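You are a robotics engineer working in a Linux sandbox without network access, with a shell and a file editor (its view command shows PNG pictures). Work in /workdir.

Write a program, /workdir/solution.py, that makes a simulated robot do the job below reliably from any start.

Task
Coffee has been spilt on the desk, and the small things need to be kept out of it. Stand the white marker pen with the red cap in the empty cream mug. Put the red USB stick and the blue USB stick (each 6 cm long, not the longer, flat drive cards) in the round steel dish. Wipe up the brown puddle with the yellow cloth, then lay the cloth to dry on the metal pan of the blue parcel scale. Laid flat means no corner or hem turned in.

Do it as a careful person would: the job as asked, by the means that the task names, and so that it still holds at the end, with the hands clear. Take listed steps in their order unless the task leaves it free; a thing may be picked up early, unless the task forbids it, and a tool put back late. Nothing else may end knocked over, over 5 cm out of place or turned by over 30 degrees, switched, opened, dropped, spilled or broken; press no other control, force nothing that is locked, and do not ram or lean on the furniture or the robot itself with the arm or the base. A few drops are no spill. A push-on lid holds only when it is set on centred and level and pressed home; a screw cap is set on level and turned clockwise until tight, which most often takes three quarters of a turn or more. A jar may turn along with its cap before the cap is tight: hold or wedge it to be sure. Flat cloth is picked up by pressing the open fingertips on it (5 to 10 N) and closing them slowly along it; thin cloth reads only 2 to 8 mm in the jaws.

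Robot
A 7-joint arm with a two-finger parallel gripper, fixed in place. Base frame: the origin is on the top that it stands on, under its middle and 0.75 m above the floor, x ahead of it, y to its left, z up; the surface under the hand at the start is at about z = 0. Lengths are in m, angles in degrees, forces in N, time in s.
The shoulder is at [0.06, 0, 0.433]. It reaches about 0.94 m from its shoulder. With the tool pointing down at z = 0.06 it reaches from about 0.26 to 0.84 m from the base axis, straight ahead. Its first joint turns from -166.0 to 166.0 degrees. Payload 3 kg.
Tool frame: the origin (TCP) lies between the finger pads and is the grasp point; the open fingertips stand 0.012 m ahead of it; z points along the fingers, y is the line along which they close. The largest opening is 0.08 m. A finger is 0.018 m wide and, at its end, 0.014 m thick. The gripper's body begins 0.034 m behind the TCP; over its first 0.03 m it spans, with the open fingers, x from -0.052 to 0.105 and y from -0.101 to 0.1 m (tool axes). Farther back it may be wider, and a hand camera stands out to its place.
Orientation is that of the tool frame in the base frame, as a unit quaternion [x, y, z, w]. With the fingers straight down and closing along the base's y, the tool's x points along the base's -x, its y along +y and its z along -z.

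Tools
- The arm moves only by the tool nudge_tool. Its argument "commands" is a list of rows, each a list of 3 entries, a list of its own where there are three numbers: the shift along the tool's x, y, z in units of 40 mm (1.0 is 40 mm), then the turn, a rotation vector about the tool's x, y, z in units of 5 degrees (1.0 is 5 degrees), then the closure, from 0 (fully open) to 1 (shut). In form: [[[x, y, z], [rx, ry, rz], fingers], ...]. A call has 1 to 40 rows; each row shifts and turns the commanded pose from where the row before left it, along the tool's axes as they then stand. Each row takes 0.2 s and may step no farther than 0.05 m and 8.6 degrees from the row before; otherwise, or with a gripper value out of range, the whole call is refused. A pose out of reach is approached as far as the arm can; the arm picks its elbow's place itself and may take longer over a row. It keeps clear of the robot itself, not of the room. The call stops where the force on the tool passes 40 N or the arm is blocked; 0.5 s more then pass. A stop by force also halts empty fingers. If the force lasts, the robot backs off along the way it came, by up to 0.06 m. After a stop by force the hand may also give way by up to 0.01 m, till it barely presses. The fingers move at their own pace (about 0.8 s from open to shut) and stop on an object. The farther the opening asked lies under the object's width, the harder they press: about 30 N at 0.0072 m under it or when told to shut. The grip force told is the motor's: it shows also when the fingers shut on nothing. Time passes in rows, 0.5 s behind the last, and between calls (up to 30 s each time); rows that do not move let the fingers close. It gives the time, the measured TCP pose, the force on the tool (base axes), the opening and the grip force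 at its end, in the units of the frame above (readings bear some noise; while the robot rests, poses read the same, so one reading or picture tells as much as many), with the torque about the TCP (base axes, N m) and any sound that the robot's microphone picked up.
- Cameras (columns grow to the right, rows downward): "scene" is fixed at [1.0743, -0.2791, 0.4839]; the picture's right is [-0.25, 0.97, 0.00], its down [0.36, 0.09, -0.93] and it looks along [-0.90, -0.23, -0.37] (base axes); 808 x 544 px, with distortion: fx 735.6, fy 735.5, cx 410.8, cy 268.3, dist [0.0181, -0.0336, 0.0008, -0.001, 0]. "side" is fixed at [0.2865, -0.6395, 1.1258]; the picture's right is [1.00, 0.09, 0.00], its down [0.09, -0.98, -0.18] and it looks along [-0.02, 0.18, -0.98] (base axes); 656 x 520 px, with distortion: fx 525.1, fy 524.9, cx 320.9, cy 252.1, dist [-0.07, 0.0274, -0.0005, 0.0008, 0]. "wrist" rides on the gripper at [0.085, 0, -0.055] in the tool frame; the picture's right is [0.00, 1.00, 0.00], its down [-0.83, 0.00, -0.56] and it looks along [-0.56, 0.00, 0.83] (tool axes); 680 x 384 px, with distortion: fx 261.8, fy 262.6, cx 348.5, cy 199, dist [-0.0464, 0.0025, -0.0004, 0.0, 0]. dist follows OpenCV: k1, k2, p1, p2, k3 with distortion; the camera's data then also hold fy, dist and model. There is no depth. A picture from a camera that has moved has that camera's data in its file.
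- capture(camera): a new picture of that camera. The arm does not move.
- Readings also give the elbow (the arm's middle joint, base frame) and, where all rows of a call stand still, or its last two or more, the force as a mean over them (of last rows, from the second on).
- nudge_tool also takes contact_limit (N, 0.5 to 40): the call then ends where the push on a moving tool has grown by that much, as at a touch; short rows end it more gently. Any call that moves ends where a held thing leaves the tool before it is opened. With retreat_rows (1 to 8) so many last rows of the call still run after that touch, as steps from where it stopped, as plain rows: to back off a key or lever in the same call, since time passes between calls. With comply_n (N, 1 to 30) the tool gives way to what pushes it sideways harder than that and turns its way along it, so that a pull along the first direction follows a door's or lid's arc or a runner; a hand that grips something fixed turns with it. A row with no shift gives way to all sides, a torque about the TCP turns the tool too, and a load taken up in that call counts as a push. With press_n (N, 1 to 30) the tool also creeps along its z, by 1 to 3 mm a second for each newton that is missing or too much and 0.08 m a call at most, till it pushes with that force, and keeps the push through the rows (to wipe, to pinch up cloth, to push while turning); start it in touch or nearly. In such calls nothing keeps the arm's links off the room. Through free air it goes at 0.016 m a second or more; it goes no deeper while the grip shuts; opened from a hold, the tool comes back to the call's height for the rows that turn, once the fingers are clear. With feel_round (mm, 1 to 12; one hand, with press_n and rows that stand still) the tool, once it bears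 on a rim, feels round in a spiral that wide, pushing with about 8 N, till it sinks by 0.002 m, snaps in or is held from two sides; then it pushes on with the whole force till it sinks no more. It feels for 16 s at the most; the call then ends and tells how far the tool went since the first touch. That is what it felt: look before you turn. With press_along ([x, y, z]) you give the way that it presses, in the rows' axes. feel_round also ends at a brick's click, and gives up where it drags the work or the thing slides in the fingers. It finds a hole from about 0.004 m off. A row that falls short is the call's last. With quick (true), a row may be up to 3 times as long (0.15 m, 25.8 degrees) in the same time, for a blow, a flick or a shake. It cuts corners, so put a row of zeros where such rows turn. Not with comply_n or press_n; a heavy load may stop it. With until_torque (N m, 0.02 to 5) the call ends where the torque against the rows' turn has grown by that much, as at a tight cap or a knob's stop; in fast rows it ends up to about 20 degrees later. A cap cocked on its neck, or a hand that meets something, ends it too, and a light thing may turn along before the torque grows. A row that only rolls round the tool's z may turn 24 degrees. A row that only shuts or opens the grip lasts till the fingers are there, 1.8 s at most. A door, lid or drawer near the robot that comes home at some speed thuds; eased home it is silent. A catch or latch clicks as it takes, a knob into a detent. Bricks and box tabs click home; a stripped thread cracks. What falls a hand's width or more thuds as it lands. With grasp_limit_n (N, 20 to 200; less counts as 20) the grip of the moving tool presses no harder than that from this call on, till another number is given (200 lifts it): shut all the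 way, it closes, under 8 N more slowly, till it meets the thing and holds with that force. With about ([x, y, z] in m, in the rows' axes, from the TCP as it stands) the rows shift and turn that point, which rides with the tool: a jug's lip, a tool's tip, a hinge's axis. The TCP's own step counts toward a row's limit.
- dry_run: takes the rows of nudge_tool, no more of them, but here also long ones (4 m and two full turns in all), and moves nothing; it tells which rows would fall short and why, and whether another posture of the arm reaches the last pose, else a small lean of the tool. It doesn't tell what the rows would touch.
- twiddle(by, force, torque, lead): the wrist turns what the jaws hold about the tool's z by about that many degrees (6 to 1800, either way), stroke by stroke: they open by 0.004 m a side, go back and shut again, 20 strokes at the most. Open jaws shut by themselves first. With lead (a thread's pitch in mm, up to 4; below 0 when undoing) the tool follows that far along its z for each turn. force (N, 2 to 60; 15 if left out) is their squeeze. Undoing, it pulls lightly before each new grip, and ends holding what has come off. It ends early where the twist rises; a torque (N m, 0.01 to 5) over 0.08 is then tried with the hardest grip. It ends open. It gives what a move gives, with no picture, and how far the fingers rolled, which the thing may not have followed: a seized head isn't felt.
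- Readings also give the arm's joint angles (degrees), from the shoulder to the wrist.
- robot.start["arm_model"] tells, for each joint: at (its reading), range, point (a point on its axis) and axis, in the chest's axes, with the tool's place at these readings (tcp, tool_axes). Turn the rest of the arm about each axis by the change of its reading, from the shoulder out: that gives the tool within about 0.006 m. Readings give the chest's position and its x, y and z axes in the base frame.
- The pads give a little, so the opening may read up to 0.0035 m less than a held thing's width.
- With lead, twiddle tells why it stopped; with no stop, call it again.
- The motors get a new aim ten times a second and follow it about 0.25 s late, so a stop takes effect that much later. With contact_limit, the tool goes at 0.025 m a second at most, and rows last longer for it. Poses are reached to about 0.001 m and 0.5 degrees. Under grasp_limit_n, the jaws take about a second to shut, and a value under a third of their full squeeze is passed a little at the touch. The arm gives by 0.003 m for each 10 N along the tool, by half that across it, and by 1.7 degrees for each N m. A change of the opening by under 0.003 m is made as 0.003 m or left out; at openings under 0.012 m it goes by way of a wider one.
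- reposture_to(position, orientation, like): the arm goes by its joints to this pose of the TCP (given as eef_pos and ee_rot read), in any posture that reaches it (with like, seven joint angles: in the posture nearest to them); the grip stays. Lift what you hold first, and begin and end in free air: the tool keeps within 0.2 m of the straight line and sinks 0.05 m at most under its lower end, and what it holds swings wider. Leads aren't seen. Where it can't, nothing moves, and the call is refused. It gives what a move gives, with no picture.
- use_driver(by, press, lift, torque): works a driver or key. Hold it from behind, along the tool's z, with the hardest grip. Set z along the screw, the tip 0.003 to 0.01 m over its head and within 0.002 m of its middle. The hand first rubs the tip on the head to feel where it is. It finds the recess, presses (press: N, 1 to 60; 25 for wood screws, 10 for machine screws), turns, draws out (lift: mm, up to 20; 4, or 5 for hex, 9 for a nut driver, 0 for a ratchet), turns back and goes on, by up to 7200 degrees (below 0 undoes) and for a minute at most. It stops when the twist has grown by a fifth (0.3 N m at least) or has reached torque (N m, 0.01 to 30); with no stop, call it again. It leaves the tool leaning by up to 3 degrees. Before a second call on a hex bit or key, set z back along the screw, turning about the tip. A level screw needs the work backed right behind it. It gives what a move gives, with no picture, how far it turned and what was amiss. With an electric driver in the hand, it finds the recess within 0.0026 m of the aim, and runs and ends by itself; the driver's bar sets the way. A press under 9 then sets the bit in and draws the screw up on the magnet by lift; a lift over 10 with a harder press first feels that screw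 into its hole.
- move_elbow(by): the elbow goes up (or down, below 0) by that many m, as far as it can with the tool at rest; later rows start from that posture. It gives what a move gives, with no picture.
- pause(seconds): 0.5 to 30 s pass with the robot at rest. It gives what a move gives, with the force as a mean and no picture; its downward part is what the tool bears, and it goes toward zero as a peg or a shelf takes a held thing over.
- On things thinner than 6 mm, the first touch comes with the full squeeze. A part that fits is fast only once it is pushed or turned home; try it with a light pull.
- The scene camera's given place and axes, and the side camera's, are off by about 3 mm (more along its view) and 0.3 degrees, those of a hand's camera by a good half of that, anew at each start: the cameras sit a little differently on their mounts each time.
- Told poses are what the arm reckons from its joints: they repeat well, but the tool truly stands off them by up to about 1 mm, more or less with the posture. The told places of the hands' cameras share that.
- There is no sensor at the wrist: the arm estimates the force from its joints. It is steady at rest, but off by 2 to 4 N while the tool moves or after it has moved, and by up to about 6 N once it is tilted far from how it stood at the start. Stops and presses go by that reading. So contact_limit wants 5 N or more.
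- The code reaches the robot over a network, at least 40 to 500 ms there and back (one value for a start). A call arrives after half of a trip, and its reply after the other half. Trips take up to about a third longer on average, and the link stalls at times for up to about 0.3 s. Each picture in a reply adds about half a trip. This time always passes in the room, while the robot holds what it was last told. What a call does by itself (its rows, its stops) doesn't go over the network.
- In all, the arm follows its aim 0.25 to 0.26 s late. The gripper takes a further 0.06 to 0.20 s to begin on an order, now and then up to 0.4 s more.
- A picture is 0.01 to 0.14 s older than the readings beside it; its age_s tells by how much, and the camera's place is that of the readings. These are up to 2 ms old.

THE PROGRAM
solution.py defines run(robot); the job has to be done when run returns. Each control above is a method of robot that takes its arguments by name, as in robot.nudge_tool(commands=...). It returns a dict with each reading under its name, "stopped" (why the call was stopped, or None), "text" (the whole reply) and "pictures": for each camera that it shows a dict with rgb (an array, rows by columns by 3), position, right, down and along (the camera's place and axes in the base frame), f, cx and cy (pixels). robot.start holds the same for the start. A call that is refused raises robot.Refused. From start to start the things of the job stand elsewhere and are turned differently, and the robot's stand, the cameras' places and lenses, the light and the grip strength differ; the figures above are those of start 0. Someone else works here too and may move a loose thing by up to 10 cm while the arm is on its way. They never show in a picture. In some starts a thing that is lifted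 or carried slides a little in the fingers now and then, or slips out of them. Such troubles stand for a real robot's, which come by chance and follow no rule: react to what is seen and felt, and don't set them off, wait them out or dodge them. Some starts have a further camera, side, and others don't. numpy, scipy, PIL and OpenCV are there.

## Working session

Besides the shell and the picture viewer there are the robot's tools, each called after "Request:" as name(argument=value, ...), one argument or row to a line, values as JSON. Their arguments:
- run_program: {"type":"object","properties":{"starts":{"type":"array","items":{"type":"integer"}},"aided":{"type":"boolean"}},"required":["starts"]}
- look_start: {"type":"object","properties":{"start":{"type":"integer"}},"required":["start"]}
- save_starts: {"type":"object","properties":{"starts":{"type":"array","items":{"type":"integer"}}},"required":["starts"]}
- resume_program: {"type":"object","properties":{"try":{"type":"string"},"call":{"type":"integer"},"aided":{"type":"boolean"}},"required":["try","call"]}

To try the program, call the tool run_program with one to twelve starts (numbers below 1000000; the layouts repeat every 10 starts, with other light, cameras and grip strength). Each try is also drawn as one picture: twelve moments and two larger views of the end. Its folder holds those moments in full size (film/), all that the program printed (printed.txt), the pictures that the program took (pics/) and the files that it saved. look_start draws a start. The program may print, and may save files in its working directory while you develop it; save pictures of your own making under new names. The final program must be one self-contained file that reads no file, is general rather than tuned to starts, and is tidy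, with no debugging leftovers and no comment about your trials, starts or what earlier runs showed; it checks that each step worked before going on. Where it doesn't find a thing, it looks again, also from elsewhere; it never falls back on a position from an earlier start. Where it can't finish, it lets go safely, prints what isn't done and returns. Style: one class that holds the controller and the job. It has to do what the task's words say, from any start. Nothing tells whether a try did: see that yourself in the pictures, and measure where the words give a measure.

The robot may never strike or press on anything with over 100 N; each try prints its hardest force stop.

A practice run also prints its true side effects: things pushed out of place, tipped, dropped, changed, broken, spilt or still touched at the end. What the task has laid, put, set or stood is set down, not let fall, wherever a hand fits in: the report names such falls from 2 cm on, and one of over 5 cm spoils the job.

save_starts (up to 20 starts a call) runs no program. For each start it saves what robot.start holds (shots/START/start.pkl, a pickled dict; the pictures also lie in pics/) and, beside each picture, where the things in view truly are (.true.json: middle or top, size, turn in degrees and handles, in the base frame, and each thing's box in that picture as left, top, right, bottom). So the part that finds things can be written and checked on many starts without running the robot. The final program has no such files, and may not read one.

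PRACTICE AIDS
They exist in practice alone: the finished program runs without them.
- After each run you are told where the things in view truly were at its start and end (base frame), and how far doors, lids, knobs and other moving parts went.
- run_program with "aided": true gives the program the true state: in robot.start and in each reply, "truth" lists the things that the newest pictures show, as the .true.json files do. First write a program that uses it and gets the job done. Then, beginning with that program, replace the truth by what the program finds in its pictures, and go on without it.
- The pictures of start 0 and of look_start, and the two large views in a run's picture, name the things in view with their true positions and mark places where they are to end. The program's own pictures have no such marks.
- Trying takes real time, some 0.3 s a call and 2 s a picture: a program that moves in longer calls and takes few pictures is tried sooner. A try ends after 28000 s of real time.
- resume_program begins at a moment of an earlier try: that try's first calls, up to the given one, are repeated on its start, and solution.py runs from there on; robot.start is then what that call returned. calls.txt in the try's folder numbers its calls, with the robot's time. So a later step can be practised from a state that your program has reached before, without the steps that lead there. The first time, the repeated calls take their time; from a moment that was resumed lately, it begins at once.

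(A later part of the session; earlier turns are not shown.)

Request:
run_program(
  starts=[30,31,32,33,34,35,36,37,38,39],
  aided=true,
)

```text
start 30: the program did not end by itself; ended at 576 s after 457 calls; force stops 0; side effects: none; picture: runs/013_start30/film.png
truly, at the start (base frame, m): marker pen middle [0.156, -0.171, 0.009], turned -15.0 degrees; mug top [0.262, -0.445, 0.007], turned -135.0 degrees; usb stick middle [0.235, -0.576, 0.005], turned -125.0 degrees; dish top [0.156, -0.367, 0.014], turned -138.0 degrees; usb stick middle [0.115, -0.699, 0.005], turned -168.0 degrees; yellow microfibre cloth middle [0.456, -0.46, 0.003], its own corners [[0.57, -0.452, 0.003], [0.451, -0.35, 0.006], [0.346, -0.467, 0.003], [0.465, -0.569, 0.005]], 100% lying open; parcel scale pan top [0.317, -0.687, 0.032], turned 135.0 degrees; spray head middle [-0.028, -0.693, 0.124], slid to 0.0 (shut 0.0, open 0.005); spare heat sink middle [-0.014, -0.509, 0.016], turned 135.0 degrees; mug middle [0.249, -0.458, 0.048], turned -135.0 degrees; steel parts dish middle [0.156, -0.367, 0.021], turned -138.0 degrees; screen cleaner middle [-0.028, -0.693, 0.056], turned 135.0 degrees; paste pot lid middle [-0.099, -0.41, 0.023], turned 135.0 degrees; rescue disc middle [-0.177, -0.488, 0.063], turned 135.0 degrees; pen pot middle [-0.113, -0.622, 0.049], turned 135.0 degrees; returned memory module middle [0.049, -0.311, 0.002], turned 149.0 degrees
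truly, at the end (base frame, m): marker pen middle [0.246, -0.436, 0.073], turned 156.0 degrees; mug top [0.262, -0.445, 0.007], turned -135.0 degrees; usb stick middle [0.135, -0.372, 0.019], turned -90.0 degrees; dish top [0.156, -0.367, 0.014], turned -138.0 degrees; usb stick middle [0.178, -0.375, 0.019], turned -90.0 degrees; yellow microfibre cloth middle [0.503, -0.49, 0.004], its own corners [[0.618, -0.495, 0.003], [0.509, -0.383, 0.005], [0.395, -0.487, 0.003], [0.5, -0.585, 0.003]], 96% lying open; parcel scale pan top [0.317, -0.687, 0.032], turned 135.0 degrees; scale tare key middle [0.346, -0.57, 0.024], slid to -0.0 (shut 0.0, open 0.002); mug middle [0.249, -0.458, 0.048], turned -135.0 degrees; parcel scale middle [0.332, -0.672, 0.011], turned 135.0 degrees; scale pan middle [0.316, -0.688, 0.03], slid to -0.0 (shut 0.0, open 0.004); steel parts dish middle [0.156, -0.367, 0.021], turned -138.0 degrees
truly, parts that move: spray head slides from 0 (shut) to 5 (open) mm: 0 at the start, 0 to 0 on the way, 0 at the end; scale tare key slides from 0 (shut) to 2 (open) mm: -0 at the start, -0 to -0 on the way, -0 at the end; scale pan slides from 0 (shut) to 4 (open) mm: -0 at the start, -0 to 0.7 on the way, -0 at the end; top pedestal drawer slides from 0 (shut) to 455 (open) mm: 0 at the start, 0 to 0 on the way, 0 at the end
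Trouble: the cloth does not lie flat on the pan.

start 31: the program ran to its end; ended at 1475 s after 909 calls; force stops 0; side effects: none; picture: runs/013_start31/film.png
truly, at the start (base frame, m): marker pen middle [0.274, 0.112, 0.009], turned 3.0 degrees; mug top [0.542, -0.151, 0.007], turned 165.0 degrees; usb stick middle [0.499, -0.253, 0.005], turned 152.0 degrees; dish top [0.37, -0.21, 0.014], turned 180.0 degrees; usb stick middle [0.552, -0.404, 0.005], turned 13.0 degrees; yellow microfibre cloth middle [0.648, -0.004, 0.003], its own corners [[0.723, 0.083, 0.003], [0.566, 0.071, 0.006], [0.575, -0.086, 0.003], [0.732, -0.074, 0.005]], 100% lying open; parcel scale pan top [0.71, -0.262, 0.032], turned 180.0 degrees
truly, at the end (base frame, m): marker pen middle [0.543, -0.134, 0.073], turned 84.0 degrees; mug top [0.542, -0.151, 0.007], turned 165.0 degrees; usb stick middle [0.394, -0.207, 0.019], turned 74.0 degrees; dish top [0.37, -0.21, 0.014], turned 180.0 degrees; usb stick middle [0.346, -0.203, 0.019], turned 105.0 degrees; yellow microfibre cloth middle [0.701, -0.263, 0.036], its own corners [[0.789, -0.193, 0.035], [0.633, -0.182, 0.038], [0.622, -0.338, 0.035], [0.716, -0.273, 0.035]], 93% lying open; parcel scale pan top [0.71, -0.262, 0.032], turned 180.0 degrees; scale pan middle [0.71, -0.263, 0.03], slid to -0.0 (shut 0.0, open 0.004); parcel scale middle [0.71, -0.24, 0.011], turned 180.0 degrees; scale tare key middle [0.648, -0.158, 0.024], slid to -0.0 (shut 0.0, open 0.002); mug middle [0.525, -0.147, 0.048], turned 165.0 degrees; bud pot lid middle [0.805, -0.52, 0.081], turned 180.0 degrees; cotton bud middle [0.803, -0.503, 0.04], turned 7.0 degrees; cotton bud middle [0.791, -0.51, 0.04], turned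 52.0 degrees; cotton bud middle [0.816, -0.507, 0.04], turned -38.0 degrees; cotton bud middle [0.788, -0.522, 0.04], turned 97.0 degrees
truly, parts that move: scale tare key slides from 0 (shut) to 2 (open) mm: -0 at the start, -0 to -0 on the way, -0 at the end; scale pan slides from 0 (shut) to 4 (open) mm: -0 at the start, -0 to 0.6 on the way, -0 at the end; spray head slides from 0 (shut) to 5 (open) mm: 0 at the start, 0 to 0 on the way, 0 at the end; top pedestal drawer slides from 0 (shut) to 455 (open) mm: 0 at the start, 0 to 0 on the way, 0 at the end
Trouble: the cloth does not lie flat on the pan.
Trouble: the cloth does not lie flat on the pan.
Trouble: the cloth does not lie flat on the pan.
Trouble: the arm cannot get there.
Trouble: the arm cannot get there.
Trouble: the arm cannot get there.
Not done: lay the cloth flat on the scale.

start 32: the program did not end by itself; ended at 314 s after 264 calls; force stops 0; side effects: none; picture: runs/013_start32/film.png
truly, at the start (base frame, m): marker pen middle [0.25, 0.299, 0.009], turned -33.0 degrees; mug top [0.41, 0.226, 0.007], turned -45.0 degrees; usb stick middle [0.27, 0.157, 0.005], turned -156.0 degrees; dish top [0.375, 0.078, 0.014], turned -135.0 degrees; usb stick middle [0.556, 0.009, 0.005], turned -2.0 degrees; yellow microfibre cloth middle [0.425, 0.42, 0.003], its own corners [[0.417, 0.535, 0.003], [0.314, 0.415, 0.006], [0.431, 0.311, 0.003], [0.534, 0.43, 0.005]], 100% lying open; parcel scale pan top [0.652, 0.282, 0.032], turned -135.0 degrees; spare heat sink middle [0.474, -0.049, 0.016], turned -135.0 degrees; spray head middle [0.658, -0.064, 0.124], slid to 0.0 (shut 0.0, open 0.005); paste pot lid middle [0.375, -0.134, 0.023], turned -135.0 degrees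; steel parts dish middle [0.375, 0.078, 0.021], turned -135.0 degrees; rescue disc middle [0.452, -0.212, 0.063], turned -135.0 degrees; thermal paste pot middle [0.375, -0.134, 0.012], turned -135.0 degrees; backup disc middle [0.472, -0.232, 0.063], turned -135.0 degrees; returned memory module middle [0.276, 0.014, 0.002], turned -121.0 degrees; pen pot middle [0.587, -0.148, 0.049], turned -135.0 degrees
truly, at the end (base frame, m): marker pen middle [0.412, 0.209, 0.072], turned 92.0 degrees; mug top [0.41, 0.226, 0.007], turned -45.0 degrees; usb stick middle [0.383, 0.054, 0.019], turned -135.0 degrees; dish top [0.375, 0.078, 0.014], turned -135.0 degrees; usb stick middle [0.364, 0.097, 0.019], turned 15.0 degrees; yellow microfibre cloth middle [0.595, 0.286, 0.032], its own corners [[0.602, 0.398, 0.025], [0.487, 0.292, 0.019], [0.598, 0.185, 0.012], [0.653, 0.265, 0.035]], 93% lying open; parcel scale pan top [0.652, 0.282, 0.032], turned -135.0 degrees; scale tare key middle [0.535, 0.311, 0.024], slid to -0.0 (shut 0.0, open 0.002); scale pan middle [0.652, 0.281, 0.03], slid to -0.0 (shut 0.0, open 0.004); parcel scale middle [0.636, 0.297, 0.011], turned -135.0 degrees; mug middle [0.423, 0.214, 0.048], turned -45.0 degrees; bud pot lid middle [0.902, 0.166, 0.081], turned -135.0 degrees; cotton bud middle [0.888, 0.177, 0.04], turned 52.0 degrees; cotton bud middle [0.884, 0.164, 0.04], turned 97.0 degrees; cotton bud middle [0.9, 0.184, 0.04], turned 7.0 degrees; steel parts dish middle [0.375, 0.078, 0.021], turned -135.0 degrees
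truly, parts that move: spray head slides from 0 (shut) to 5 (open) mm: 0 at the start, 0 to 0 on the way, 0 at the end; scale tare key slides from 0 (shut) to 2 (open) mm: -0 at the start, -0 to -0 on the way, -0 at the end; scale pan slides from 0 (shut) to 4 (open) mm: -0 at the start, -0 to 0.5 on the way, -0 at the end

start 33: the program ran to its end; ended at 393 s after 315 calls; force stops 0; side effects: none; picture: runs/013_start33/film.png
truly, at the start (base frame, m): marker pen middle [0.198, 0.267, 0.009], turned -111.0 degrees; mug top [0.389, 0.211, 0.007], turned -146.0 degrees; usb stick middle [0.595, 0.236, 0.005], turned 157.0 degrees; dish top [0.484, 0.091, 0.014], turned 45.0 degrees; usb stick middle [0.657, 0.12, 0.005], turned -89.0 degrees; yellow microfibre cloth middle [0.496, 0.42, 0.003], its own corners [[0.488, 0.535, 0.003], [0.385, 0.415, 0.006], [0.502, 0.311, 0.003], [0.605, 0.43, 0.005]], 100% lying open; parcel scale pan top [0.723, 0.282, 0.032], turned -135.0 degrees; mug middle [0.374, 0.201, 0.048], turned -146.0 degrees; scale tare key middle [0.605, 0.311, 0.024], slid to -0.0 (shut 0.0, open 0.002); steel parts dish middle [0.484, 0.091, 0.021], turned 45.0 degrees; scale pan middle [0.723, 0.281, 0.03], slid to -0.0 (shut 0.0, open 0.004); parcel scale middle [0.707, 0.297, 0.011], turned -135.0 degrees; returned memory module middle [0.346, 0.014, 0.002], turned -121.0 degrees
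truly, at the end (base frame, m): marker pen middle [0.372, 0.21, 0.072], turned 1.0 degrees; mug top [0.389, 0.211, 0.007], turned -146.0 degrees; usb stick middle [0.503, 0.078, 0.019], turned -108.0 degrees; dish top [0.484, 0.091, 0.014], turned 45.0 degrees; usb stick middle [0.463, 0.083, 0.019], turned -75.0 degrees; yellow microfibre cloth middle [0.72, 0.282, 0.035], its own corners [[0.726, 0.395, 0.035], [0.609, 0.29, 0.038], [0.714, 0.173, 0.035], [0.828, 0.28, 0.035]], 100% lying open; parcel scale pan top [0.723, 0.282, 0.032], turned -135.0 degrees; scale pan middle [0.723, 0.281, 0.03], slid to -0.0 (shut 0.0, open 0.004); parcel scale middle [0.707, 0.297, 0.011], turned -135.0 degrees; scale tare key middle [0.605, 0.311, 0.024], slid to -0.0 (shut 0.0, open 0.002); bud pot lid middle [0.972, 0.166, 0.081], turned -135.0 degrees; cotton bud middle [0.959, 0.177, 0.04], turned 52.0 degrees; cotton bud middle [0.955, 0.164, 0.04], turned 97.0 degrees; cotton bud middle [0.97, 0.184, 0.04], turned 7.0 degrees; cotton bud middle [0.962, 0.153, 0.04], turned 142.0 degrees; cotton bud pot middle [0.972, 0.166, 0.041], turned -135.0 degrees
truly, parts that move: scale tare key slides from 0 (shut) to 2 (open) mm: -0 at the start, -0 to -0 on the way, -0 at the end; scale pan slides from 0 (shut) to 4 (open) mm: -0 at the start, -0 to 0.6 on the way, -0 at the end; spray head slides from 0 (shut) to 5 (open) mm: 0 at the start, 0 to 0 on the way, 0 at the end; top pedestal drawer slides from 0 (shut) to 455 (open) mm: 0 at the start, 0 to 0 on the way, 0 at the end
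Trouble: the blue stick is not where it was.
Trouble: the blue stick is not where it was.
The job is done.

start 34: the program ran to its end; ended at 2253 s after 1440 calls; force stops 0; side effects: none; picture: runs/013_start34/film.png
truly, at the start (base frame, m): marker pen middle [0.264, 0.051, 0.009], turned 5.0 degrees; mug top [0.48, 0.089, 0.007], turned 157.0 degrees; usb stick middle [0.492, -0.216, 0.005], turned -140.0 degrees; dish top [0.37, -0.21, 0.014], turned 180.0 degrees; usb stick middle [0.725, -0.416, 0.005], turned -104.0 degrees; yellow microfibre cloth middle [0.648, -0.004, 0.003], its own corners [[0.723, 0.083, 0.003], [0.566, 0.071, 0.006], [0.575, -0.086, 0.003], [0.732, -0.074, 0.005]], 100% lying open; parcel scale pan top [0.71, -0.262, 0.032], turned 180.0 degrees; mug middle [0.464, 0.096, 0.048], turned 157.0 degrees
truly, at the end (base frame, m): marker pen middle [0.463, 0.097, 0.073], turned 160.0 degrees; mug top [0.48, 0.089, 0.007], turned 157.0 degrees; usb stick middle [0.35, -0.196, 0.019], turned -149.0 degrees; dish top [0.37, -0.21, 0.014], turned 180.0 degrees; usb stick middle [0.383, -0.23, 0.019], turned -120.0 degrees; yellow microfibre cloth middle [0.713, -0.256, 0.037], its own corners [[0.798, -0.18, 0.035], [0.642, -0.18, 0.038], [0.64, -0.336, 0.035], [0.743, -0.279, 0.034]], 87% lying open; parcel scale pan top [0.71, -0.262, 0.032], turned 180.0 degrees; scale pan middle [0.71, -0.263, 0.03], slid to -0.0 (shut 0.0, open 0.004); parcel scale middle [0.71, -0.24, 0.011], turned 180.0 degrees; scale tare key middle [0.648, -0.158, 0.024], slid to -0.0 (shut 0.0, open 0.002); bud pot lid middle [0.805, -0.52, 0.081], turned 180.0 degrees; cotton bud middle [0.803, -0.503, 0.04], turned 7.0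 degrees; cotton bud middle [0.791, -0.51, 0.04], turned 52.0 degrees; cotton bud middle [0.816, -0.507, 0.04], turned -38.0 degrees; cotton bud middle [0.788, -0.522, 0.04], turned 97.0 degrees; cotton bud middle [0.822, -0.518, 0.04], turned -83.0 degrees
truly, parts that move: scale tare key slides from 0 (shut) to 2 (open) mm: -0 at the start, -0 to -0 on the way, -0 at the end; scale pan slides from 0 (shut) to 4 (open) mm: -0 at the start, -0 to 0.6 on the way, -0 at the end; spray head slides from 0 (shut) to 5 (open) mm: 0 at the start, 0 to 0 on the way, 0 at the end; top pedestal drawer slides from 0 (shut) to 455 (open) mm: 0 at the start, 0 to 0 on the way, 0 at the end
Trouble: the cloth does not lie flat on the pan.
Trouble: the fingers did not get the cloth.
Trouble: the cloth does not lie flat on the pan.
Trouble: the cloth does not lie flat on the pan.
Trouble: the cloth does not lie flat on the pan.
Trouble: the cloth does not lie flat on the pan.
Not done: lay the cloth flat on the scale.

start 35: the program ran to its end; ended at 778 s after 633 calls; force stops 0; side effects: none; picture: runs/013_start35/film.png
truly, at the start (base frame, m): marker pen middle [0.266, 0.177, 0.009], turned -171.0 degrees; mug top [0.514, 0.121, 0.007], turned -45.0 degrees; usb stick middle [0.366, 0.156, 0.005], turned -141.0 degrees; dish top [0.41, 0.042, 0.014], turned -135.0 degrees; usb stick middle [0.724, -0.006, 0.005], turned -111.0 degrees; yellow microfibre cloth middle [0.46, 0.385, 0.003], its own corners [[0.452, 0.499, 0.003], [0.35, 0.38, 0.006], [0.467, 0.275, 0.003], [0.569, 0.395, 0.005]], 100% lying open; parcel scale pan top [0.687, 0.246, 0.032], turned -135.0 degrees; scale tare key middle [0.57, 0.276, 0.024], slid to -0.0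 (shut 0.0, open 0.002); mug middle [0.527, 0.108, 0.048], turned -45.0 degrees
truly, at the end (base frame, m): marker pen middle [0.509, 0.139, 0.073], turned -80.0 degrees; mug top [0.514, 0.121, 0.007], turned -45.0 degrees; usb stick middle [0.393, 0.024, 0.019], turned 149.0 degrees; dish top [0.41, 0.042, 0.014], turned -135.0 degrees; usb stick middle [0.424, 0.065, 0.019], turned 0.0 degrees; yellow microfibre cloth middle [0.686, 0.245, 0.035], its own corners [[0.69, 0.359, 0.035], [0.576, 0.252, 0.038], [0.68, 0.136, 0.035], [0.794, 0.242, 0.035]], 100% lying open; parcel scale pan top [0.687, 0.246, 0.032], turned -135.0 degrees; scale pan middle [0.688, 0.246, 0.03], slid to -0.0 (shut 0.0, open 0.004); parcel scale middle [0.672, 0.262, 0.011], turned -135.0 degrees; scale tare key middle [0.57, 0.276, 0.024], slid to -0.0 (shut 0.0, open 0.002); mug middle [0.527, 0.108, 0.048], turned -45.0 degrees; bud pot lid middle [0.937, 0.131, 0.081], turned -135.0 degrees; cotton bud middle [0.923, 0.141, 0.04], turned 52.0 degrees; cotton bud middle [0.92, 0.129, 0.04], turned 97.0 degrees; cotton bud middle [0.935, 0.148, 0.04], turned 7.0 degrees; cotton bud middle [0.926, 0.117, 0.04], turned 142.0 degrees
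truly, parts that move: scale tare key slides from 0 (shut) to 2 (open) mm: -0 at the start, -0 to -0 on the way, -0 at the end; scale pan slides from 0 (shut) to 4 (open) mm: -0 at the start, -0 to 0.6 on the way, -0 at the end; spray head slides from 0 (shut) to 5 (open) mm: 0 at the start, 0 to 0 on the way, 0 at the end; top pedestal drawer slides from 0 (shut) to 455 (open) mm: 0 at the start, 0 to 0 on the way, 0 at the end
Trouble: the cloth does not lie flat on the pan.
Trouble: the cloth does not lie flat on the pan.
The job is done.

start 36: the program did not end by itself; ended at 311 s after 273 calls; force stops 0; side effects: none; picture: runs/013_start36/film.png
truly, at the start (base frame, m): marker pen middle [0.209, 0.242, 0.009], turned 84.0 degrees; mug top [0.41, 0.226, 0.007], turned -45.0 degrees; usb stick middle [0.51, 0.131, 0.005], turned -87.0 degrees; dish top [0.375, 0.078, 0.014], turned -135.0 degrees; usb stick middle [0.716, 0.067, 0.005], turned 4.0 degrees; yellow microfibre cloth middle [0.425, 0.42, 0.003], its own corners [[0.417, 0.535, 0.003], [0.314, 0.415, 0.006], [0.431, 0.311, 0.003], [0.534, 0.43, 0.005]], 100% lying open; parcel scale pan top [0.652, 0.282, 0.032], turned -135.0 degrees; blue microfibre cloth middle [0.53, -0.152, 0.603], its own corners [[0.533, -0.074, 0.603], [0.458, -0.148, 0.606], [0.526, -0.227, 0.603], [0.601, -0.154, 0.604]], 100% lying open; spray head middle [0.658, -0.064, 0.124], slid to 0.0 (shut 0.0, open 0.005); steel parts dish middle [0.375, 0.078, 0.021], turned -135.0 degrees; spare heat sink middle [0.474, -0.049, 0.016], turned -135.0 degrees; mug middle [0.423, 0.214, 0.048], turned -45.0 degrees; paper note middle [0.734, 0.122, 0.601], its own corners [[0.727, 0.175, 0.6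], [0.681, 0.115, 0.6], [0.741, 0.069, 0.6], [0.787, 0.129, 0.6]], 100% lying open; paste pot lid middle [0.375, -0.134, 0.023], turned -135.0 degrees; rescue disc middle [0.452, -0.212, 0.063], turned -135.0 degrees; returned memory module middle [0.276, 0.014, 0.002], turned -121.0 degrees
truly, at the end (base frame, m): marker pen middle [0.404, 0.21, 0.073], turned -104.0 degrees; mug top [0.41, 0.226, 0.007], turned -45.0 degrees; usb stick middle [0.383, 0.057, 0.019], turned -136.0 degrees; dish top [0.375, 0.078, 0.014], turned -135.0 degrees; usb stick middle [0.368, 0.1, 0.019], turned 15.0 degrees; yellow microfibre cloth middle [0.646, 0.281, 0.035], its own corners [[0.652, 0.395, 0.035], [0.536, 0.289, 0.038], [0.64, 0.172, 0.035], [0.703, 0.272, 0.035]], 100% lying open; parcel scale pan top [0.652, 0.282, 0.032], turned -135.0 degrees; scale pan middle [0.652, 0.281, 0.03], slid to -0.0 (shut 0.0, open 0.004); parcel scale middle [0.636, 0.297, 0.011], turned -135.0 degrees; scale tare key middle [0.535, 0.311, 0.024], slid to -0.0 (shut 0.0, open 0.002); mug middle [0.423, 0.214, 0.048], turned -45.0 degrees; bud pot lid middle [0.902, 0.166, 0.081], turned -135.0 degrees; cotton bud middle [0.888, 0.177, 0.04], turned 52.0 degrees; cotton bud middle [0.884, 0.164, 0.04], turned 97.0 degrees; cotton bud middle [0.9, 0.184, 0.04], turned 7.0 degrees; cotton bud middle [0.891, 0.153, 0.04], turned 142.0 degrees
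truly, parts that move: spray head slides from 0 (shut) to 5 (open) mm: 0 at the start, 0 to 0 on the way, 0 at the end; scale tare key slides from 0 (shut) to 2 (open) mm: -0 at the start, -0 to -0 on the way, -0 at the end; scale pan slides from 0 (shut) to 4 (open) mm: -0 at the start, -0 to 0.6 on the way, -0 at the end; top pedestal drawer slides from 0 (shut) to 455 (open) mm: 0 at the start, 0 to 0 on the way, 0 at the end
Trouble: the blue stick is not in the dish.

start 37: the program did not end by itself; ended at 1356 s after 1021 calls; force stops 0; side effects: none; picture: runs/013_start37/film.png
truly, at the start (base frame, m): marker pen middle [0.309, 0.302, 0.009], turned 129.0 degrees; mug top [0.467, 0.171, 0.007], turned -40.0 degrees; usb stick middle [0.56, 0.075, 0.005], turned 28.0 degrees; dish top [0.332, 0.106, 0.014], turned 134.0 degrees; usb stick middle [0.792, -0.032, 0.005], turned -98.0 degrees; yellow microfibre cloth middle [0.46, 0.385, 0.003], its own corners [[0.452, 0.499, 0.003], [0.35, 0.38, 0.006], [0.467, 0.276, 0.003], [0.569, 0.395, 0.005]], 100% lying open; parcel scale pan top [0.687, 0.246, 0.032], turned -135.0 degrees; mug middle [0.481, 0.159, 0.048], turned -40.0 degrees; scale tare key middle [0.57, 0.276, 0.024], slid to -0.0 (shut 0.0, open 0.002); paper note middle [0.769, 0.087, 0.601], its own corners [[0.762, 0.14, 0.6], [0.716, 0.079, 0.6], [0.777, 0.033, 0.6], [0.823, 0.094, 0.6]], 100% lying open; scale pan middle [0.688, 0.246, 0.03], slid to -0.0 (shut 0.0, open 0.004); parcel scale middle [0.672, 0.262, 0.011], turned -135.0 degrees; steel parts dish middle [0.332, 0.106, 0.021], turned 134.0 degrees; spray head middle [0.693, -0.099, 0.124], slid to 0.0 (shut 0.0, open 0.005); paper note middle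 [0.819, 0.002, 0.601], its own corners [[0.832, 0.054, 0.6], [0.767, 0.015, 0.6], [0.806, -0.051, 0.6], [0.871, -0.011, 0.6]], 100% lying open; spare heat sink middle [0.509, -0.085, 0.016], turned -135.0 degrees
truly, at the end (base frame, m): marker pen middle [0.46, 0.154, 0.073], turned -107.0 degrees; mug top [0.467, 0.171, 0.007], turned -40.0 degrees; usb stick middle [0.328, 0.129, 0.019], turned 16.0 degrees; dish top [0.332, 0.106, 0.014], turned 134.0 degrees; usb stick middle [0.324, 0.084, 0.019], turned 180.0 degrees; yellow microfibre cloth middle [0.683, 0.246, 0.036], its own corners [[0.691, 0.36, 0.035], [0.574, 0.256, 0.037], [0.676, 0.137, 0.035], [0.736, 0.238, 0.035]], 100% lying open; parcel scale pan top [0.687, 0.246, 0.032], turned -135.0 degrees; scale pan middle [0.688, 0.246, 0.03], slid to -0.0 (shut 0.0, open 0.004); parcel scale middle [0.672, 0.262, 0.011], turned -135.0 degrees; scale tare key middle [0.57, 0.276, 0.024], slid to -0.0 (shut 0.0, open 0.002); mug middle [0.481, 0.159, 0.048], turned -40.0 degrees; cotton bud middle [0.923, 0.142, 0.04], turned 52.0 degrees; cotton bud middle [0.92, 0.129, 0.04], turned 97.0 degrees; cotton bud middle [0.935, 0.148, 0.04], turned 7.0 degrees; bud pot lid middle [0.937, 0.131, 0.081], turned -135.0 degrees; cotton bud middle [0.926, 0.117, 0.04], turned 142.0 degrees
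truly, parts that move: scale tare key slides from 0 (shut) to 2 (open) mm: -0 at the start, -0 to -0 on the way, -0 at the end; scale pan slides from 0 (shut) to 4 (open) mm: -0 at the start, -0 to 0.8 on the way, -0 at the end; spray head slides from 0 (shut) to 5 (open) mm: 0 at the start, 0 to 0 on the way, 0 at the end
Trouble: the cloth does not lie flat on the pan.
Trouble: the cloth does not lie flat on the pan.
Trouble: the cloth does not lie flat on the pan.
Trouble: the cloth does not lie flat on the pan.

start 38: the program did not end by itself; ended at 750 s after 573 calls; force stops 0; side effects: none; picture: runs/013_start38/film.png
truly, at the start (base frame, m): marker pen middle [0.259, -0.093, 0.009], turned -93.0 degrees; mug top [0.45, -0.18, 0.007], turned -90.0 degrees; usb stick middle [0.513, -0.3, 0.005], turned 27.0 degrees; dish top [0.32, -0.26, 0.014], turned 180.0 degrees; usb stick middle [0.559, -0.541, 0.005], turned 47.0 degrees; yellow microfibre cloth middle [0.598, -0.054, 0.003], its own corners [[0.673, 0.033, 0.003], [0.516, 0.021, 0.006], [0.525, -0.136, 0.003], [0.682, -0.124, 0.005]], 100% lying open; parcel scale pan top [0.66, -0.312, 0.032], turned 180.0 degrees; steel parts dish middle [0.32, -0.26, 0.021], turned 180.0 degrees; paste pot lid middle [0.17, -0.41, 0.023], turned 180.0 degrees; spare heat sink middle [0.3, -0.42, 0.016], turned 180.0 degrees; returned memory module middle [0.205, -0.235, 0.002], turned -166.0 degrees; thermal paste pot middle [0.17, -0.41, 0.012], turned 180.0 degrees; spare memory module middle [0.14, -0.255, 0.002], turned 161.0 degrees; rescue disc middle [0.17, -0.52, 0.063], turned 180.0 degrees; backup disc middle [0.17, -0.548, 0.063], turned 180.0 degrees; spray head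 middle [0.42, -0.56, 0.124], slid to 0.0 (shut 0.0, open 0.005)
truly, at the end (base frame, m): marker pen middle [0.433, -0.18, 0.072], turned 1.0 degrees; mug top [0.45, -0.18, 0.007], turned -90.0 degrees; usb stick middle [0.345, -0.267, 0.019], turned 45.0 degrees; dish top [0.32, -0.26, 0.014], turned 180.0 degrees; usb stick middle [0.304, -0.241, 0.019], turned 61.0 degrees; yellow microfibre cloth middle [0.653, -0.045, 0.003], its own corners [[0.733, 0.036, 0.003], [0.577, 0.032, 0.006], [0.577, -0.124, 0.003], [0.729, -0.103, 0.003]], 99% lying open; parcel scale pan top [0.66, -0.312, 0.032], turned 180.0 degrees; scale tare key middle [0.598, -0.208, 0.024], slid to -0.0 (shut 0.0, open 0.002); mug middle [0.45, -0.198, 0.048], turned -90.0 degrees; parcel scale middle [0.66, -0.29, 0.011], turned 180.0 degrees; scale pan middle [0.66, -0.313, 0.03], slid to -0.0 (shut 0.0, open 0.004)
truly, parts that move: spray head slides from 0 (shut) to 5 (open) mm: 0 at the start, 0 to 0 on the way, 0 at the end; scale tare key slides from 0 (shut) to 2 (open) mm: -0 at the start, -0 to -0 on the way, -0 at the end; scale pan slides from 0 (shut) to 4 (open) mm: -0 at the start, -0 to 0.6 on the way, -0 at the end; top pedestal drawer slides from 0 (shut) to 455 (open) mm: 0 at the start, 0 to 0 on the way, 0 at the end
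Trouble: the cloth does not lie flat on the pan.
Trouble: the thing slipped out of the fingers.

start 39: the program did not end by itself; ended at 533 s after 403 calls; force stops 0; side effects: none; picture: runs/013_start39/film.png
truly, at the start (base frame, m): marker pen middle [0.344, -0.023, 0.009], turned 107.0 degrees; mug top [0.514, -0.239, 0.007], turned -171.0 degrees; usb stick middle [0.443, -0.386, 0.005], turned 46.0 degrees; dish top [0.32, -0.26, 0.014], turned 180.0 degrees; usb stick middle [0.545, -0.577, 0.005], turned -69.0 degrees; yellow microfibre cloth middle [0.598, -0.054, 0.003], its own corners [[0.673, 0.033, 0.003], [0.516, 0.021, 0.006], [0.525, -0.136, 0.003], [0.682, -0.124, 0.005]], 100% lying open; parcel scale pan top [0.66, -0.312, 0.032], turned 180.0 degrees; mug middle [0.496, -0.242, 0.048], turned -171.0 degrees; scale tare key middle [0.598, -0.208, 0.024], slid to -0.0 (shut 0.0, open 0.002); steel parts dish middle [0.32, -0.26, 0.021], turned 180.0 degrees
truly, at the end (base frame, m): marker pen middle [0.515, -0.257, 0.074], turned 95.0 degrees; mug top [0.514, -0.239, 0.007], turned -171.0 degrees; usb stick middle [0.316, -0.238, 0.019], turned 45.0 degrees; dish top [0.32, -0.26, 0.014], turned 180.0 degrees; usb stick middle [0.337, -0.278, 0.019], turned -105.0 degrees; yellow microfibre cloth middle [0.657, -0.308, 0.036], its own corners [[0.741, -0.231, 0.035], [0.584, -0.228, 0.038], [0.579, -0.384, 0.035], [0.683, -0.341, 0.034]], 99% lying open; parcel scale pan top [0.66, -0.312, 0.032], turned 180.0 degrees; scale pan middle [0.66, -0.313, 0.03], slid to -0.0 (shut 0.0, open 0.004); parcel scale middle [0.66, -0.29, 0.011], turned 180.0 degrees; scale tare key middle [0.598, -0.208, 0.024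], slid to -0.0 (shut 0.0, open 0.002); mug middle [0.496, -0.242, 0.048], turned -171.0 degrees; bud pot lid middle [0.755, -0.57, 0.081], turned 180.0 degrees; cotton bud middle [0.753, -0.553, 0.04], turned 7.0 degrees; cotton bud middle [0.741, -0.56, 0.04], turned 52.0 degrees; cotton bud middle [0.766, -0.557, 0.04], turned -38.0 degrees; cotton bud middle [0.738, -0.572, 0.04], turned 97.0 degrees
truly, parts that move: scale tare key slides from 0 (shut) to 2 (open) mm: -0 at the start, -0 to -0 on the way, -0 at the end; scale pan slides from 0 (shut) to 4 (open) mm: -0 at the start, -0 to 0.6 on the way, -0 at the end; spray head slides from 0 (shut) to 5 (open) mm: 0 at the start, 0 to 0 on the way, 0 at the end; top pedestal drawer slides from 0 (shut) to 455 (open) mm: 0 at the start, 0 to 0 on the way, 0 at the end
Trouble: the marker is not where it was.
Trouble: the cloth does not lie flat on the pan.
```

```bash
cd /workdir; ls runs/013_start32; for s in 30 32 36 37 38 39; do echo == $s; cat runs/013_start$s/printed.txt | tail -5; tail -2 runs/013_start$s/calls.txt | cut -c1-250; tail -3 runs/013_start$s/log.txt | cut -c1-250; ls -l --time-style=full-iso runs/013_start$s/log.txt runs/013_start$s/pics | tail -1; done; free -g; nproc; df -h /workdir /tmp
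```

```text
calls.txt
caps.pkl
film
film.png
log.txt
pics
printed.txt
solution.py
== 30
Trouble: the cloth does not lie flat on the pan.
456 575.6 s nudge_tool
457 575.7 s capture
    #455 cap125 wrist
    #456 t 575.6 1  <[544,-488,180] y-48 t11> F [0.2, 0.6, -2.1] gap 0.0796 0.0 q [-37,50,-11,80,10,63,-3]  
    #457 cap126 wrist
-rw-r--r-- 1 agent agent 310732 1970-01-01 00:00:00.000000000 +0000 503_wrist.png
== 32
263 313.5 s nudge_tool
264 313.6 s capture
    #262 cap80 wrist
    #263 t 313.5 2  <[589,328,211] y28 t11> F [-0.2, 0.3, 1.1] gap 0.0798 0.0 q [21,36,12,100,-8,57,8]  
    #264 cap81 wrist
-rw-r--r-- 1 agent agent 323463 1970-01-01 00:00:00.000000000 +0000 300_wrist.png
== 36
Trouble: the blue stick is not in the dish.
272 311.1 s nudge_tool
273 311.2 s capture
    #271 cap83 wrist
    #272 t 311.1 1  <[650,326,210] y25 t11> F [0.7, 0.8, -0.9] gap 0.0798 0.1 q [25,44,5,84,-3,64,5]  
    #273 cap84 wrist
-rw-r--r-- 1 agent agent 380962 1970-01-01 00:00:00.000000000 +0000 308_wrist.png
== 37
Trouble: the cloth does not lie flat on the pan.
Trouble: the cloth does not lie flat on the pan.
Trouble: the cloth does not lie flat on the pan.
Trouble: the cloth does not lie flat on the pan.
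1020 1354.9 s dry_run
1021 1356.4 s nudge_tool
  = measure cloth {centre=[682,244,36] yaw=40 length=0.1654 area=0.02454 whole=True misfit=0.01981 spread=0.7047} cpu0.1
>> drag_cloth {centre=[682,244,36] yaw=40 length=0.1654 area=0.02454 whole=True misfit=0.01981 spread=0.7047} 134.5 [460,475,0]
  = choose {cost=2.962 start=<[657,276,48] y40 t0>} cpu0.2
-rw-r--r-- 1 agent agent 389206 1970-01-01 00:00:00.000000000 +0000 998_wrist.png
== 38
Trouble: the cloth does not lie flat on the pan.
Trouble: the thing slipped out of the fingers.
572 749.7 s nudge_tool
573 749.9 s capture
    #571 cap153 wrist
    #572 t 749.7 2  <[683,-11,180] y-4 t12> F [-1.5, 1.2, 0.2] gap 0.0798 0.0 q [6,39,-8,99,7,55,-1]  
    #573 cap154 wrist
-rw-r--r-- 1 agent agent 359390 1970-01-01 00:00:00.000000000 +0000 624_wrist.png
== 39
Trouble: the marker is not where it was.
Trouble: the cloth does not lie flat on the pan.
402 532.9 s nudge_tool
403 533.0 s capture
    #401 cap117 wrist
    #402 t 532.9 1  <[698,-288,211] y-27 t11> F [-0.1, 1.3, 0.8] gap 0.0799 0.1 q [-22,49,-4,75,3,68,1]  
    #403 cap118 wrist
-rw-r--r-- 1 agent agent 300260 1970-01-01 00:00:00.000000000 +0000 448_wrist.png
               total        used        free      shared  buff/cache   available
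Mem:               3           0           3           0           0           3
Swap:              0           0           0
2
Filesystem      Size  Used Avail Use% Mounted on
/dev/vda        252G  6.7G   75G   9% /
/dev/vda        252G  6.7G   75G   9% /
```

```bash
cd /workdir && cat cl.py lg.sh rd.py; python3 cl.py '013_start3[2356]' | cut -c1-220
```

```text
import sys,re,glob
for run in sys.argv[1:]:
  for d in sorted(glob.glob('runs/'+run)):
    out=[];t=None
    for l in open(d+'/log.txt'):
        m=re.match(r'\s+#(\d+)',l)
        if m: n=m.group(1)
        if 'TRUE yellow' in l: t=eval(l.split()[-1])
        if 'measure cloth {' in l: out.append('#%s %.2f/%.2f'%(n,float(re.search(r'spread=([\d.]+)',l).group(1)),t[-1]))
        if l.startswith('>> slide'): out.append('S')
        if l.startswith('>> drag'): out.append('P')
        if l.startswith('>> lay'): out.append('\n   LAY')
        if 'stains_at' in l: out.append('stain'+str(re.findall(r'area=([\d.e-]+)',l)))
    print(d,' '.join(out))
#!/bin/sh
# lg.sh run_start [from_call to_call]  : compact log
f=$(ls -d runs/$1)/log.txt
if [ -z "$2" ]; then awk '/^    #/{n=$1} /^(>>|!!|  back)/{print n, $0}' $f | cut -c1-${W:-170}
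else awk -v a=$2 -v b=$3 '/^    #/{n=substr($1,2)+0} n>=a&&n<=b' $f | sed "s/^ *//; s/{'contact_limit': 6.0}/CL/; s/stopped in row \([0-9]*\): the force on the tool changed.*/TOUCH/; s/, /,/g" | cut -c1-${W:-170}; fi
import glob,pickle,numpy as np,cv2,sys
from geo import loadpic
from scipy.spatial.transform import Rotation as Rot
def caps(run):
    "captures of a debug run, with file, pose and truth"
    d=glob.glob(f'runs/{run}')[0]
    C=pickle.load(open(d+'/caps.pkl','rb'))
    F=sorted([f for f in glob.glob(d+'/pics/*.png') if int(f.split('/')[-1].split('_')[0])>0],key=lambda f:int(f.split('/')[-1].split('_')[0]))
    for c,f in zip(C,F):
        c['file']=f; c['pose']=(np.array(c['eef_pos']),Rot.from_quat(c['ee_rot']).as_matrix())
    return C[:len(F)]
def dev(C,ks):
    import solution as S
    w=[c for c in C if c['cam']=='wrist'][0]; p0=loadpic(w['file']); g=S.grey_gains(p0['rgb']); out=[]
    for k in ks:
        c=C[k]; p=loadpic(c['file'])
        for x in ('position','right','down','along'): p[x]=np.array(p[x])
        p['image']=S.balanced(p['rgb'],g if c['cam']=='wrist' else S.grey_gains(p['rgb'])) if hasattr(S,'balanced') else p['rgb']*g
        p['clear']=~S.finger_mask(p,*c['pose'],c['finger_gap']) if c['cam']=='wrist' else np.ones(p['rgb'].shape[:2],bool)
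        p['pose']=c['pose']; p['truth']=c['truth']; p['gap']=c['finger_gap']; out.append(p)
    return out
def show(ims,cols,name='v/a.png'):
    ims=[np.clip(i,0,255).astype(np.uint8) for i in ims]; h=max(i.shape[0] for i in ims); w=max(i.shape[1] for i in ims)
    ims=[np.pad(i,((0,h-i.shape[0]),(0,w-i.shape[1]),(0,0))) for i in ims]
    while len(ims)%cols: ims.append(ims[0]*0)
    cv2.imwrite(name,np.vstack([np.hstack(ims[i:i+cols]) for i in range(0,len(ims),cols)])[:,:,::-1])
if __name__=='__main__':
    # rd.py cols scale run:call,call,a-b ...   (by call number)
    ims=[]
    for a in sys.argv[3:]:
        run,ns=a.split(':'); C=caps(run)
        for r in ns.split(','):
            lo,hi=map(int,(r.split('-')*2)[:2])
            for c in C:
                if lo<=c['n']<=hi:
                    im=loadpic(c['file'])['rgb']; s=float(sys.argv[2])*384/im.shape[0]; im=cv2.resize(im,None,fx=s,fy=s,interpolation=cv2.INTER_AREA)
                    cv2.putText(im,f"{run}#{c['n']}",(3,12),0,0.45,(0,255,0)); ims.append(im)
    show(ims,int(sys.argv[1]))
runs/013_start32 stain['0.003259'] #148 0.96/1.00 #155 0.97/1.00 S #168 0.97/1.00 S stain[] 
   LAY #188 0.96/1.00 S #208 0.94/1.00 S #221 0.96/1.00 P #238 0.68/0.80 S #251 0.61/0.90 S
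runs/013_start33 stain['0.00321'] #172 0.97/1.00 #180 0.97/1.00 S #193 0.96/1.00 S stain[] 
   LAY #213 0.97/1.00 S #233 0.96/1.00 P #250 0.66/0.82 S #263 0.55/0.91 S #276 0.62/0.93 S #289 0.76/1.00 S #302 0.85/0.98 S #315 0.95/1.00
runs/013_start35 stain['0.00316'] #149 0.95/1.00 #156 0.95/1.00 S #169 0.96/1.00 S stain[] 
   LAY #189 0.95/1.00 S #209 0.95/1.00 P #226 0.63/0.82 S #239 0.61/0.96 S #252 0.75/0.94 S #265 0.73/1.00 S #278 0.61/0.94 S #291 0.73/1.00 
   LAY #298 0.75/1.00 S #311 0.62/0.96 S #324 0.74/1.00 S #337 0.61/0.93 S #350 0.81/1.00 S #363 0.76/0.95 S #376 0.73/1.00 P #393 0.85/0.97 S #406 0.94/0.99 P #423 0.66/0.85 S #436 0.66/0.98 S #449 0.75/0.94 S #462 0.73
   LAY #495 0.73/1.00 S #508 0.75/0.94 S #521 0.72/1.00 S #534 0.62/0.95 S #547 0.72/1.00 S #560 0.76/0.94 S #573 0.73/1.00 P #590 0.86/0.99 S #603 0.94/1.00 P #620 0.68/0.87 S #633 0.94/1.00
runs/013_start36 stain['0.002609'] #157 0.97/1.00 #164 0.97/1.00 S #177 0.96/1.00 S stain[] 
   LAY #197 0.97/1.00 S #217 0.94/1.00 P #234 0.66/0.86 S #247 0.59/0.96 S #260 0.69/0.92 S
```

```bash
cd /workdir; python3 rd.py 3 0.8 013_start33:232,249,262,275,288,301 013_start35:225,238,251,264,619,632; W=200 ./lg.sh 013_start33 233 263 | grep -v cap
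```

```text
= measure cloth {centre=[534,466,4] yaw=44 length=0.1651 area=0.02577 whole=True misfit=0.01094 spread=0.9569} cpu0.1
>> drag_cloth {centre=[534,466,4] yaw=44 length=0.1651 area=0.02577 whole=True misfit=0.01094 spread=0.9569} 315 [764,238,32]
= choose {cost=7.324 start=<[574,424,16] y44 t0>} cpu0.5
#235 t 281.8 5  <[574,424,56] y44 t0> F [1.1,0.8,-2.0] gap 0.0278 0.0 q [26,57,14,92,-21,34,8]  
#236 t 285.0 13 CL <[574,424,17] y43 t0> F [1.7,-0.3,1.6] gap 0.0278 0.0 q [28,62,13,89,-21,32,8] TOUCH
= lower 0.0107 cpu0.0
#237 t 286.1 2 {'press_n': 7} <[574,424,16] y43 t0> F [-0.1,0.4,4.9] gap 0.0278 0.0 q [28,62,13,89,-21,31,8]  
#238 t 288.6 8 {'press_n': 7} <[575,425,16] y43 t0> F [0.6,2.6,7.0] gap 0.0032 29.5 q [28,62,12,89,-22,31,8]  
#239 t 290.0 2  <[575,425,16] y43 t0> F [-0.2,-0.5,9.4] gap 0.0032 41.1 q [28,62,12,89,-22,31,9]  
#240 t 296.6 29  <[793,208,51] y45 t0> F [1.0,0.3,-0.9] gap 0.0032 41.1 q [8,75,13,55,-16,51,-23]  
#241 t 302.9 3  <[794,208,52] y45 t0> F [0.9,-0.5,-0.4] gap 0.031 0.2 q [8,75,13,55,-16,52,-24]  
#242 t 304.3 4  <[794,208,101] y45 t0> F [2.1,1.7,0.0] gap 0.031 0.0 q [7,68,14,61,-16,53,-23]  
>> locate cloth
#243 t 305.3 1  <[794,209,130] y45 t0> F [0.3,0.7,0.8] gap 0.031 0.1 q [7,64,14,63,-16,55,-23]  
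= choose {cost=0.3344} cpu0.0
#245 t 307.2 5  <[722,251,211] y20 t12> F [-0.5,0.3,-1.2] gap 0.08 0.1 q [13,51,12,72,-10,70,5]  
TRUE yellow microfibre cloth [[0.761,0.235,0.031],[[0.761,0.348,0.035],[0.659,0.229,0.038],[0.769,0.134,0.003],[0.772,0.218,0.035]],0.045,0.82]
#247 t 308.8 2  <[761,267,211] y21 t12> F [-0.2,1.9,-0.5] gap 0.08 0.1 q [16,64,11,48,-10,80,3]  
#249 t 309.9 1  <[746,302,211] y20 t12> F [0.0,1.0,-0.5] gap 0.08 0.0 q [18,64,11,48,-10,80,6]  
= measure cloth {centre=[750,243,36] yaw=50 length=0.1565 area=0.01766 whole=True misfit=0.04553 spread=0.658} cpu0.2
>> spread_cloth {centre=[750,243,36] yaw=50 length=0.1565 area=0.01766 whole=True misfit=0.04553 spread=0.658} [721,280,32] 0.007
>> slide_cloth {centre=[750,243,36] yaw=50 length=0.1565 area=0.01766 whole=True misfit=0.04553 spread=0.658} [769,235,36] [721,280,32] -5
= choose {cost=0.4926 start=<[733,269,48] y-43 t0> end=<[688,318,48] y-48 t0>} cpu0.1
#252 t 314.3 10  <[733,270,88] y-43 t0> F [-0.3,1.8,-0.2] gap 0.0499 0.0 q [21,60,2,77,-2,43,66]  
#253 t 317.6 13 CL <[733,270,48] y-43 t0> F [2.1,0.0,2.6] gap 0.0499 0.1 q [21,65,1,74,-2,41,66] TOUCH
= lower 0.0103 cpu0.0
#254 t 320.1 9 {'press_n': 6} <[689,317,47] y-48 t0> F [2.4,-0.8,5.8] gap 0.0499 0.0 q [27,62,0,81,-1,37,76]  
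#255 t 321.4 3  <[687,318,94] y-48 t0> F [0.4,1.1,-0.4] gap 0.0499 0.2 q [27,55,0,85,0,39,76]  
>> locate cloth
#256 t 322.5 2  <[688,318,130] y-48 t0> F [0.5,1.5,0.1] gap 0.0499 0.0 q [27,51,0,87,0,42,75]  
= choose {cost=0.4927} cpu0.0
#258 t 325.5 11  <[702,272,212] y22 t11> F [1.0,2.1,-0.9] gap 0.08 0.0 q [14,49,13,76,-10,68,6]  
TRUE yellow microfibre cloth [[0.718,0.277,0.036],[[0.725,0.392,0.035],[0.612,0.282,0.038],[0.72,0.169,0.035],[0.733,0.257,0.035]],0.045,0.91]
#260 t 327.0 1  <[738,287,211] y23 t12> F [0.0,0.2,0.2] gap 0.08 0.2 q [16,60,12,57,-10,77,4]  
#262 t 328.1 1  <[724,324,212] y22 t12> F [-0.1,0.4,0.4] gap 0.08 0.1 q [19,60,12,56,-10,77,7]  
= measure cloth {centre=[712,276,36] yaw=43 length=0.1695 area=0.02194 whole=True misfit=0.04072 spread=0.5539} cpu0.1
>> slide_cloth {centre=[712,276,36] yaw=43 length=0.1695 area=0.02194 whole=True misfit=0.04072 spread=0.5539} [721,276,36] [661,283,32]
= choose {cost=3.192 start=<[706,278,48] y-6 t0> end=<[646,284,48] y-6 t0>} cpu0.1Traceback (most recent call last):
  File "/workdir/rd.py", line 38, in <module>
    show(ims,int(sys.argv[1]))
    ~~~~^^^^^^^^^^^^^^^^^^^^^^
  File "/workdir/rd.py", line 23, in show
    ims=[np.clip(i,0,255).astype(np.uint8) for i in ims]; h=max(i.shape[0] for i in ims); w=max(i.shape[1] for i in ims)
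                                                            ~~~^^^^^^^^^^^^^^^^^^^^^^^^^
ValueError: max() iterable argument is empty
```

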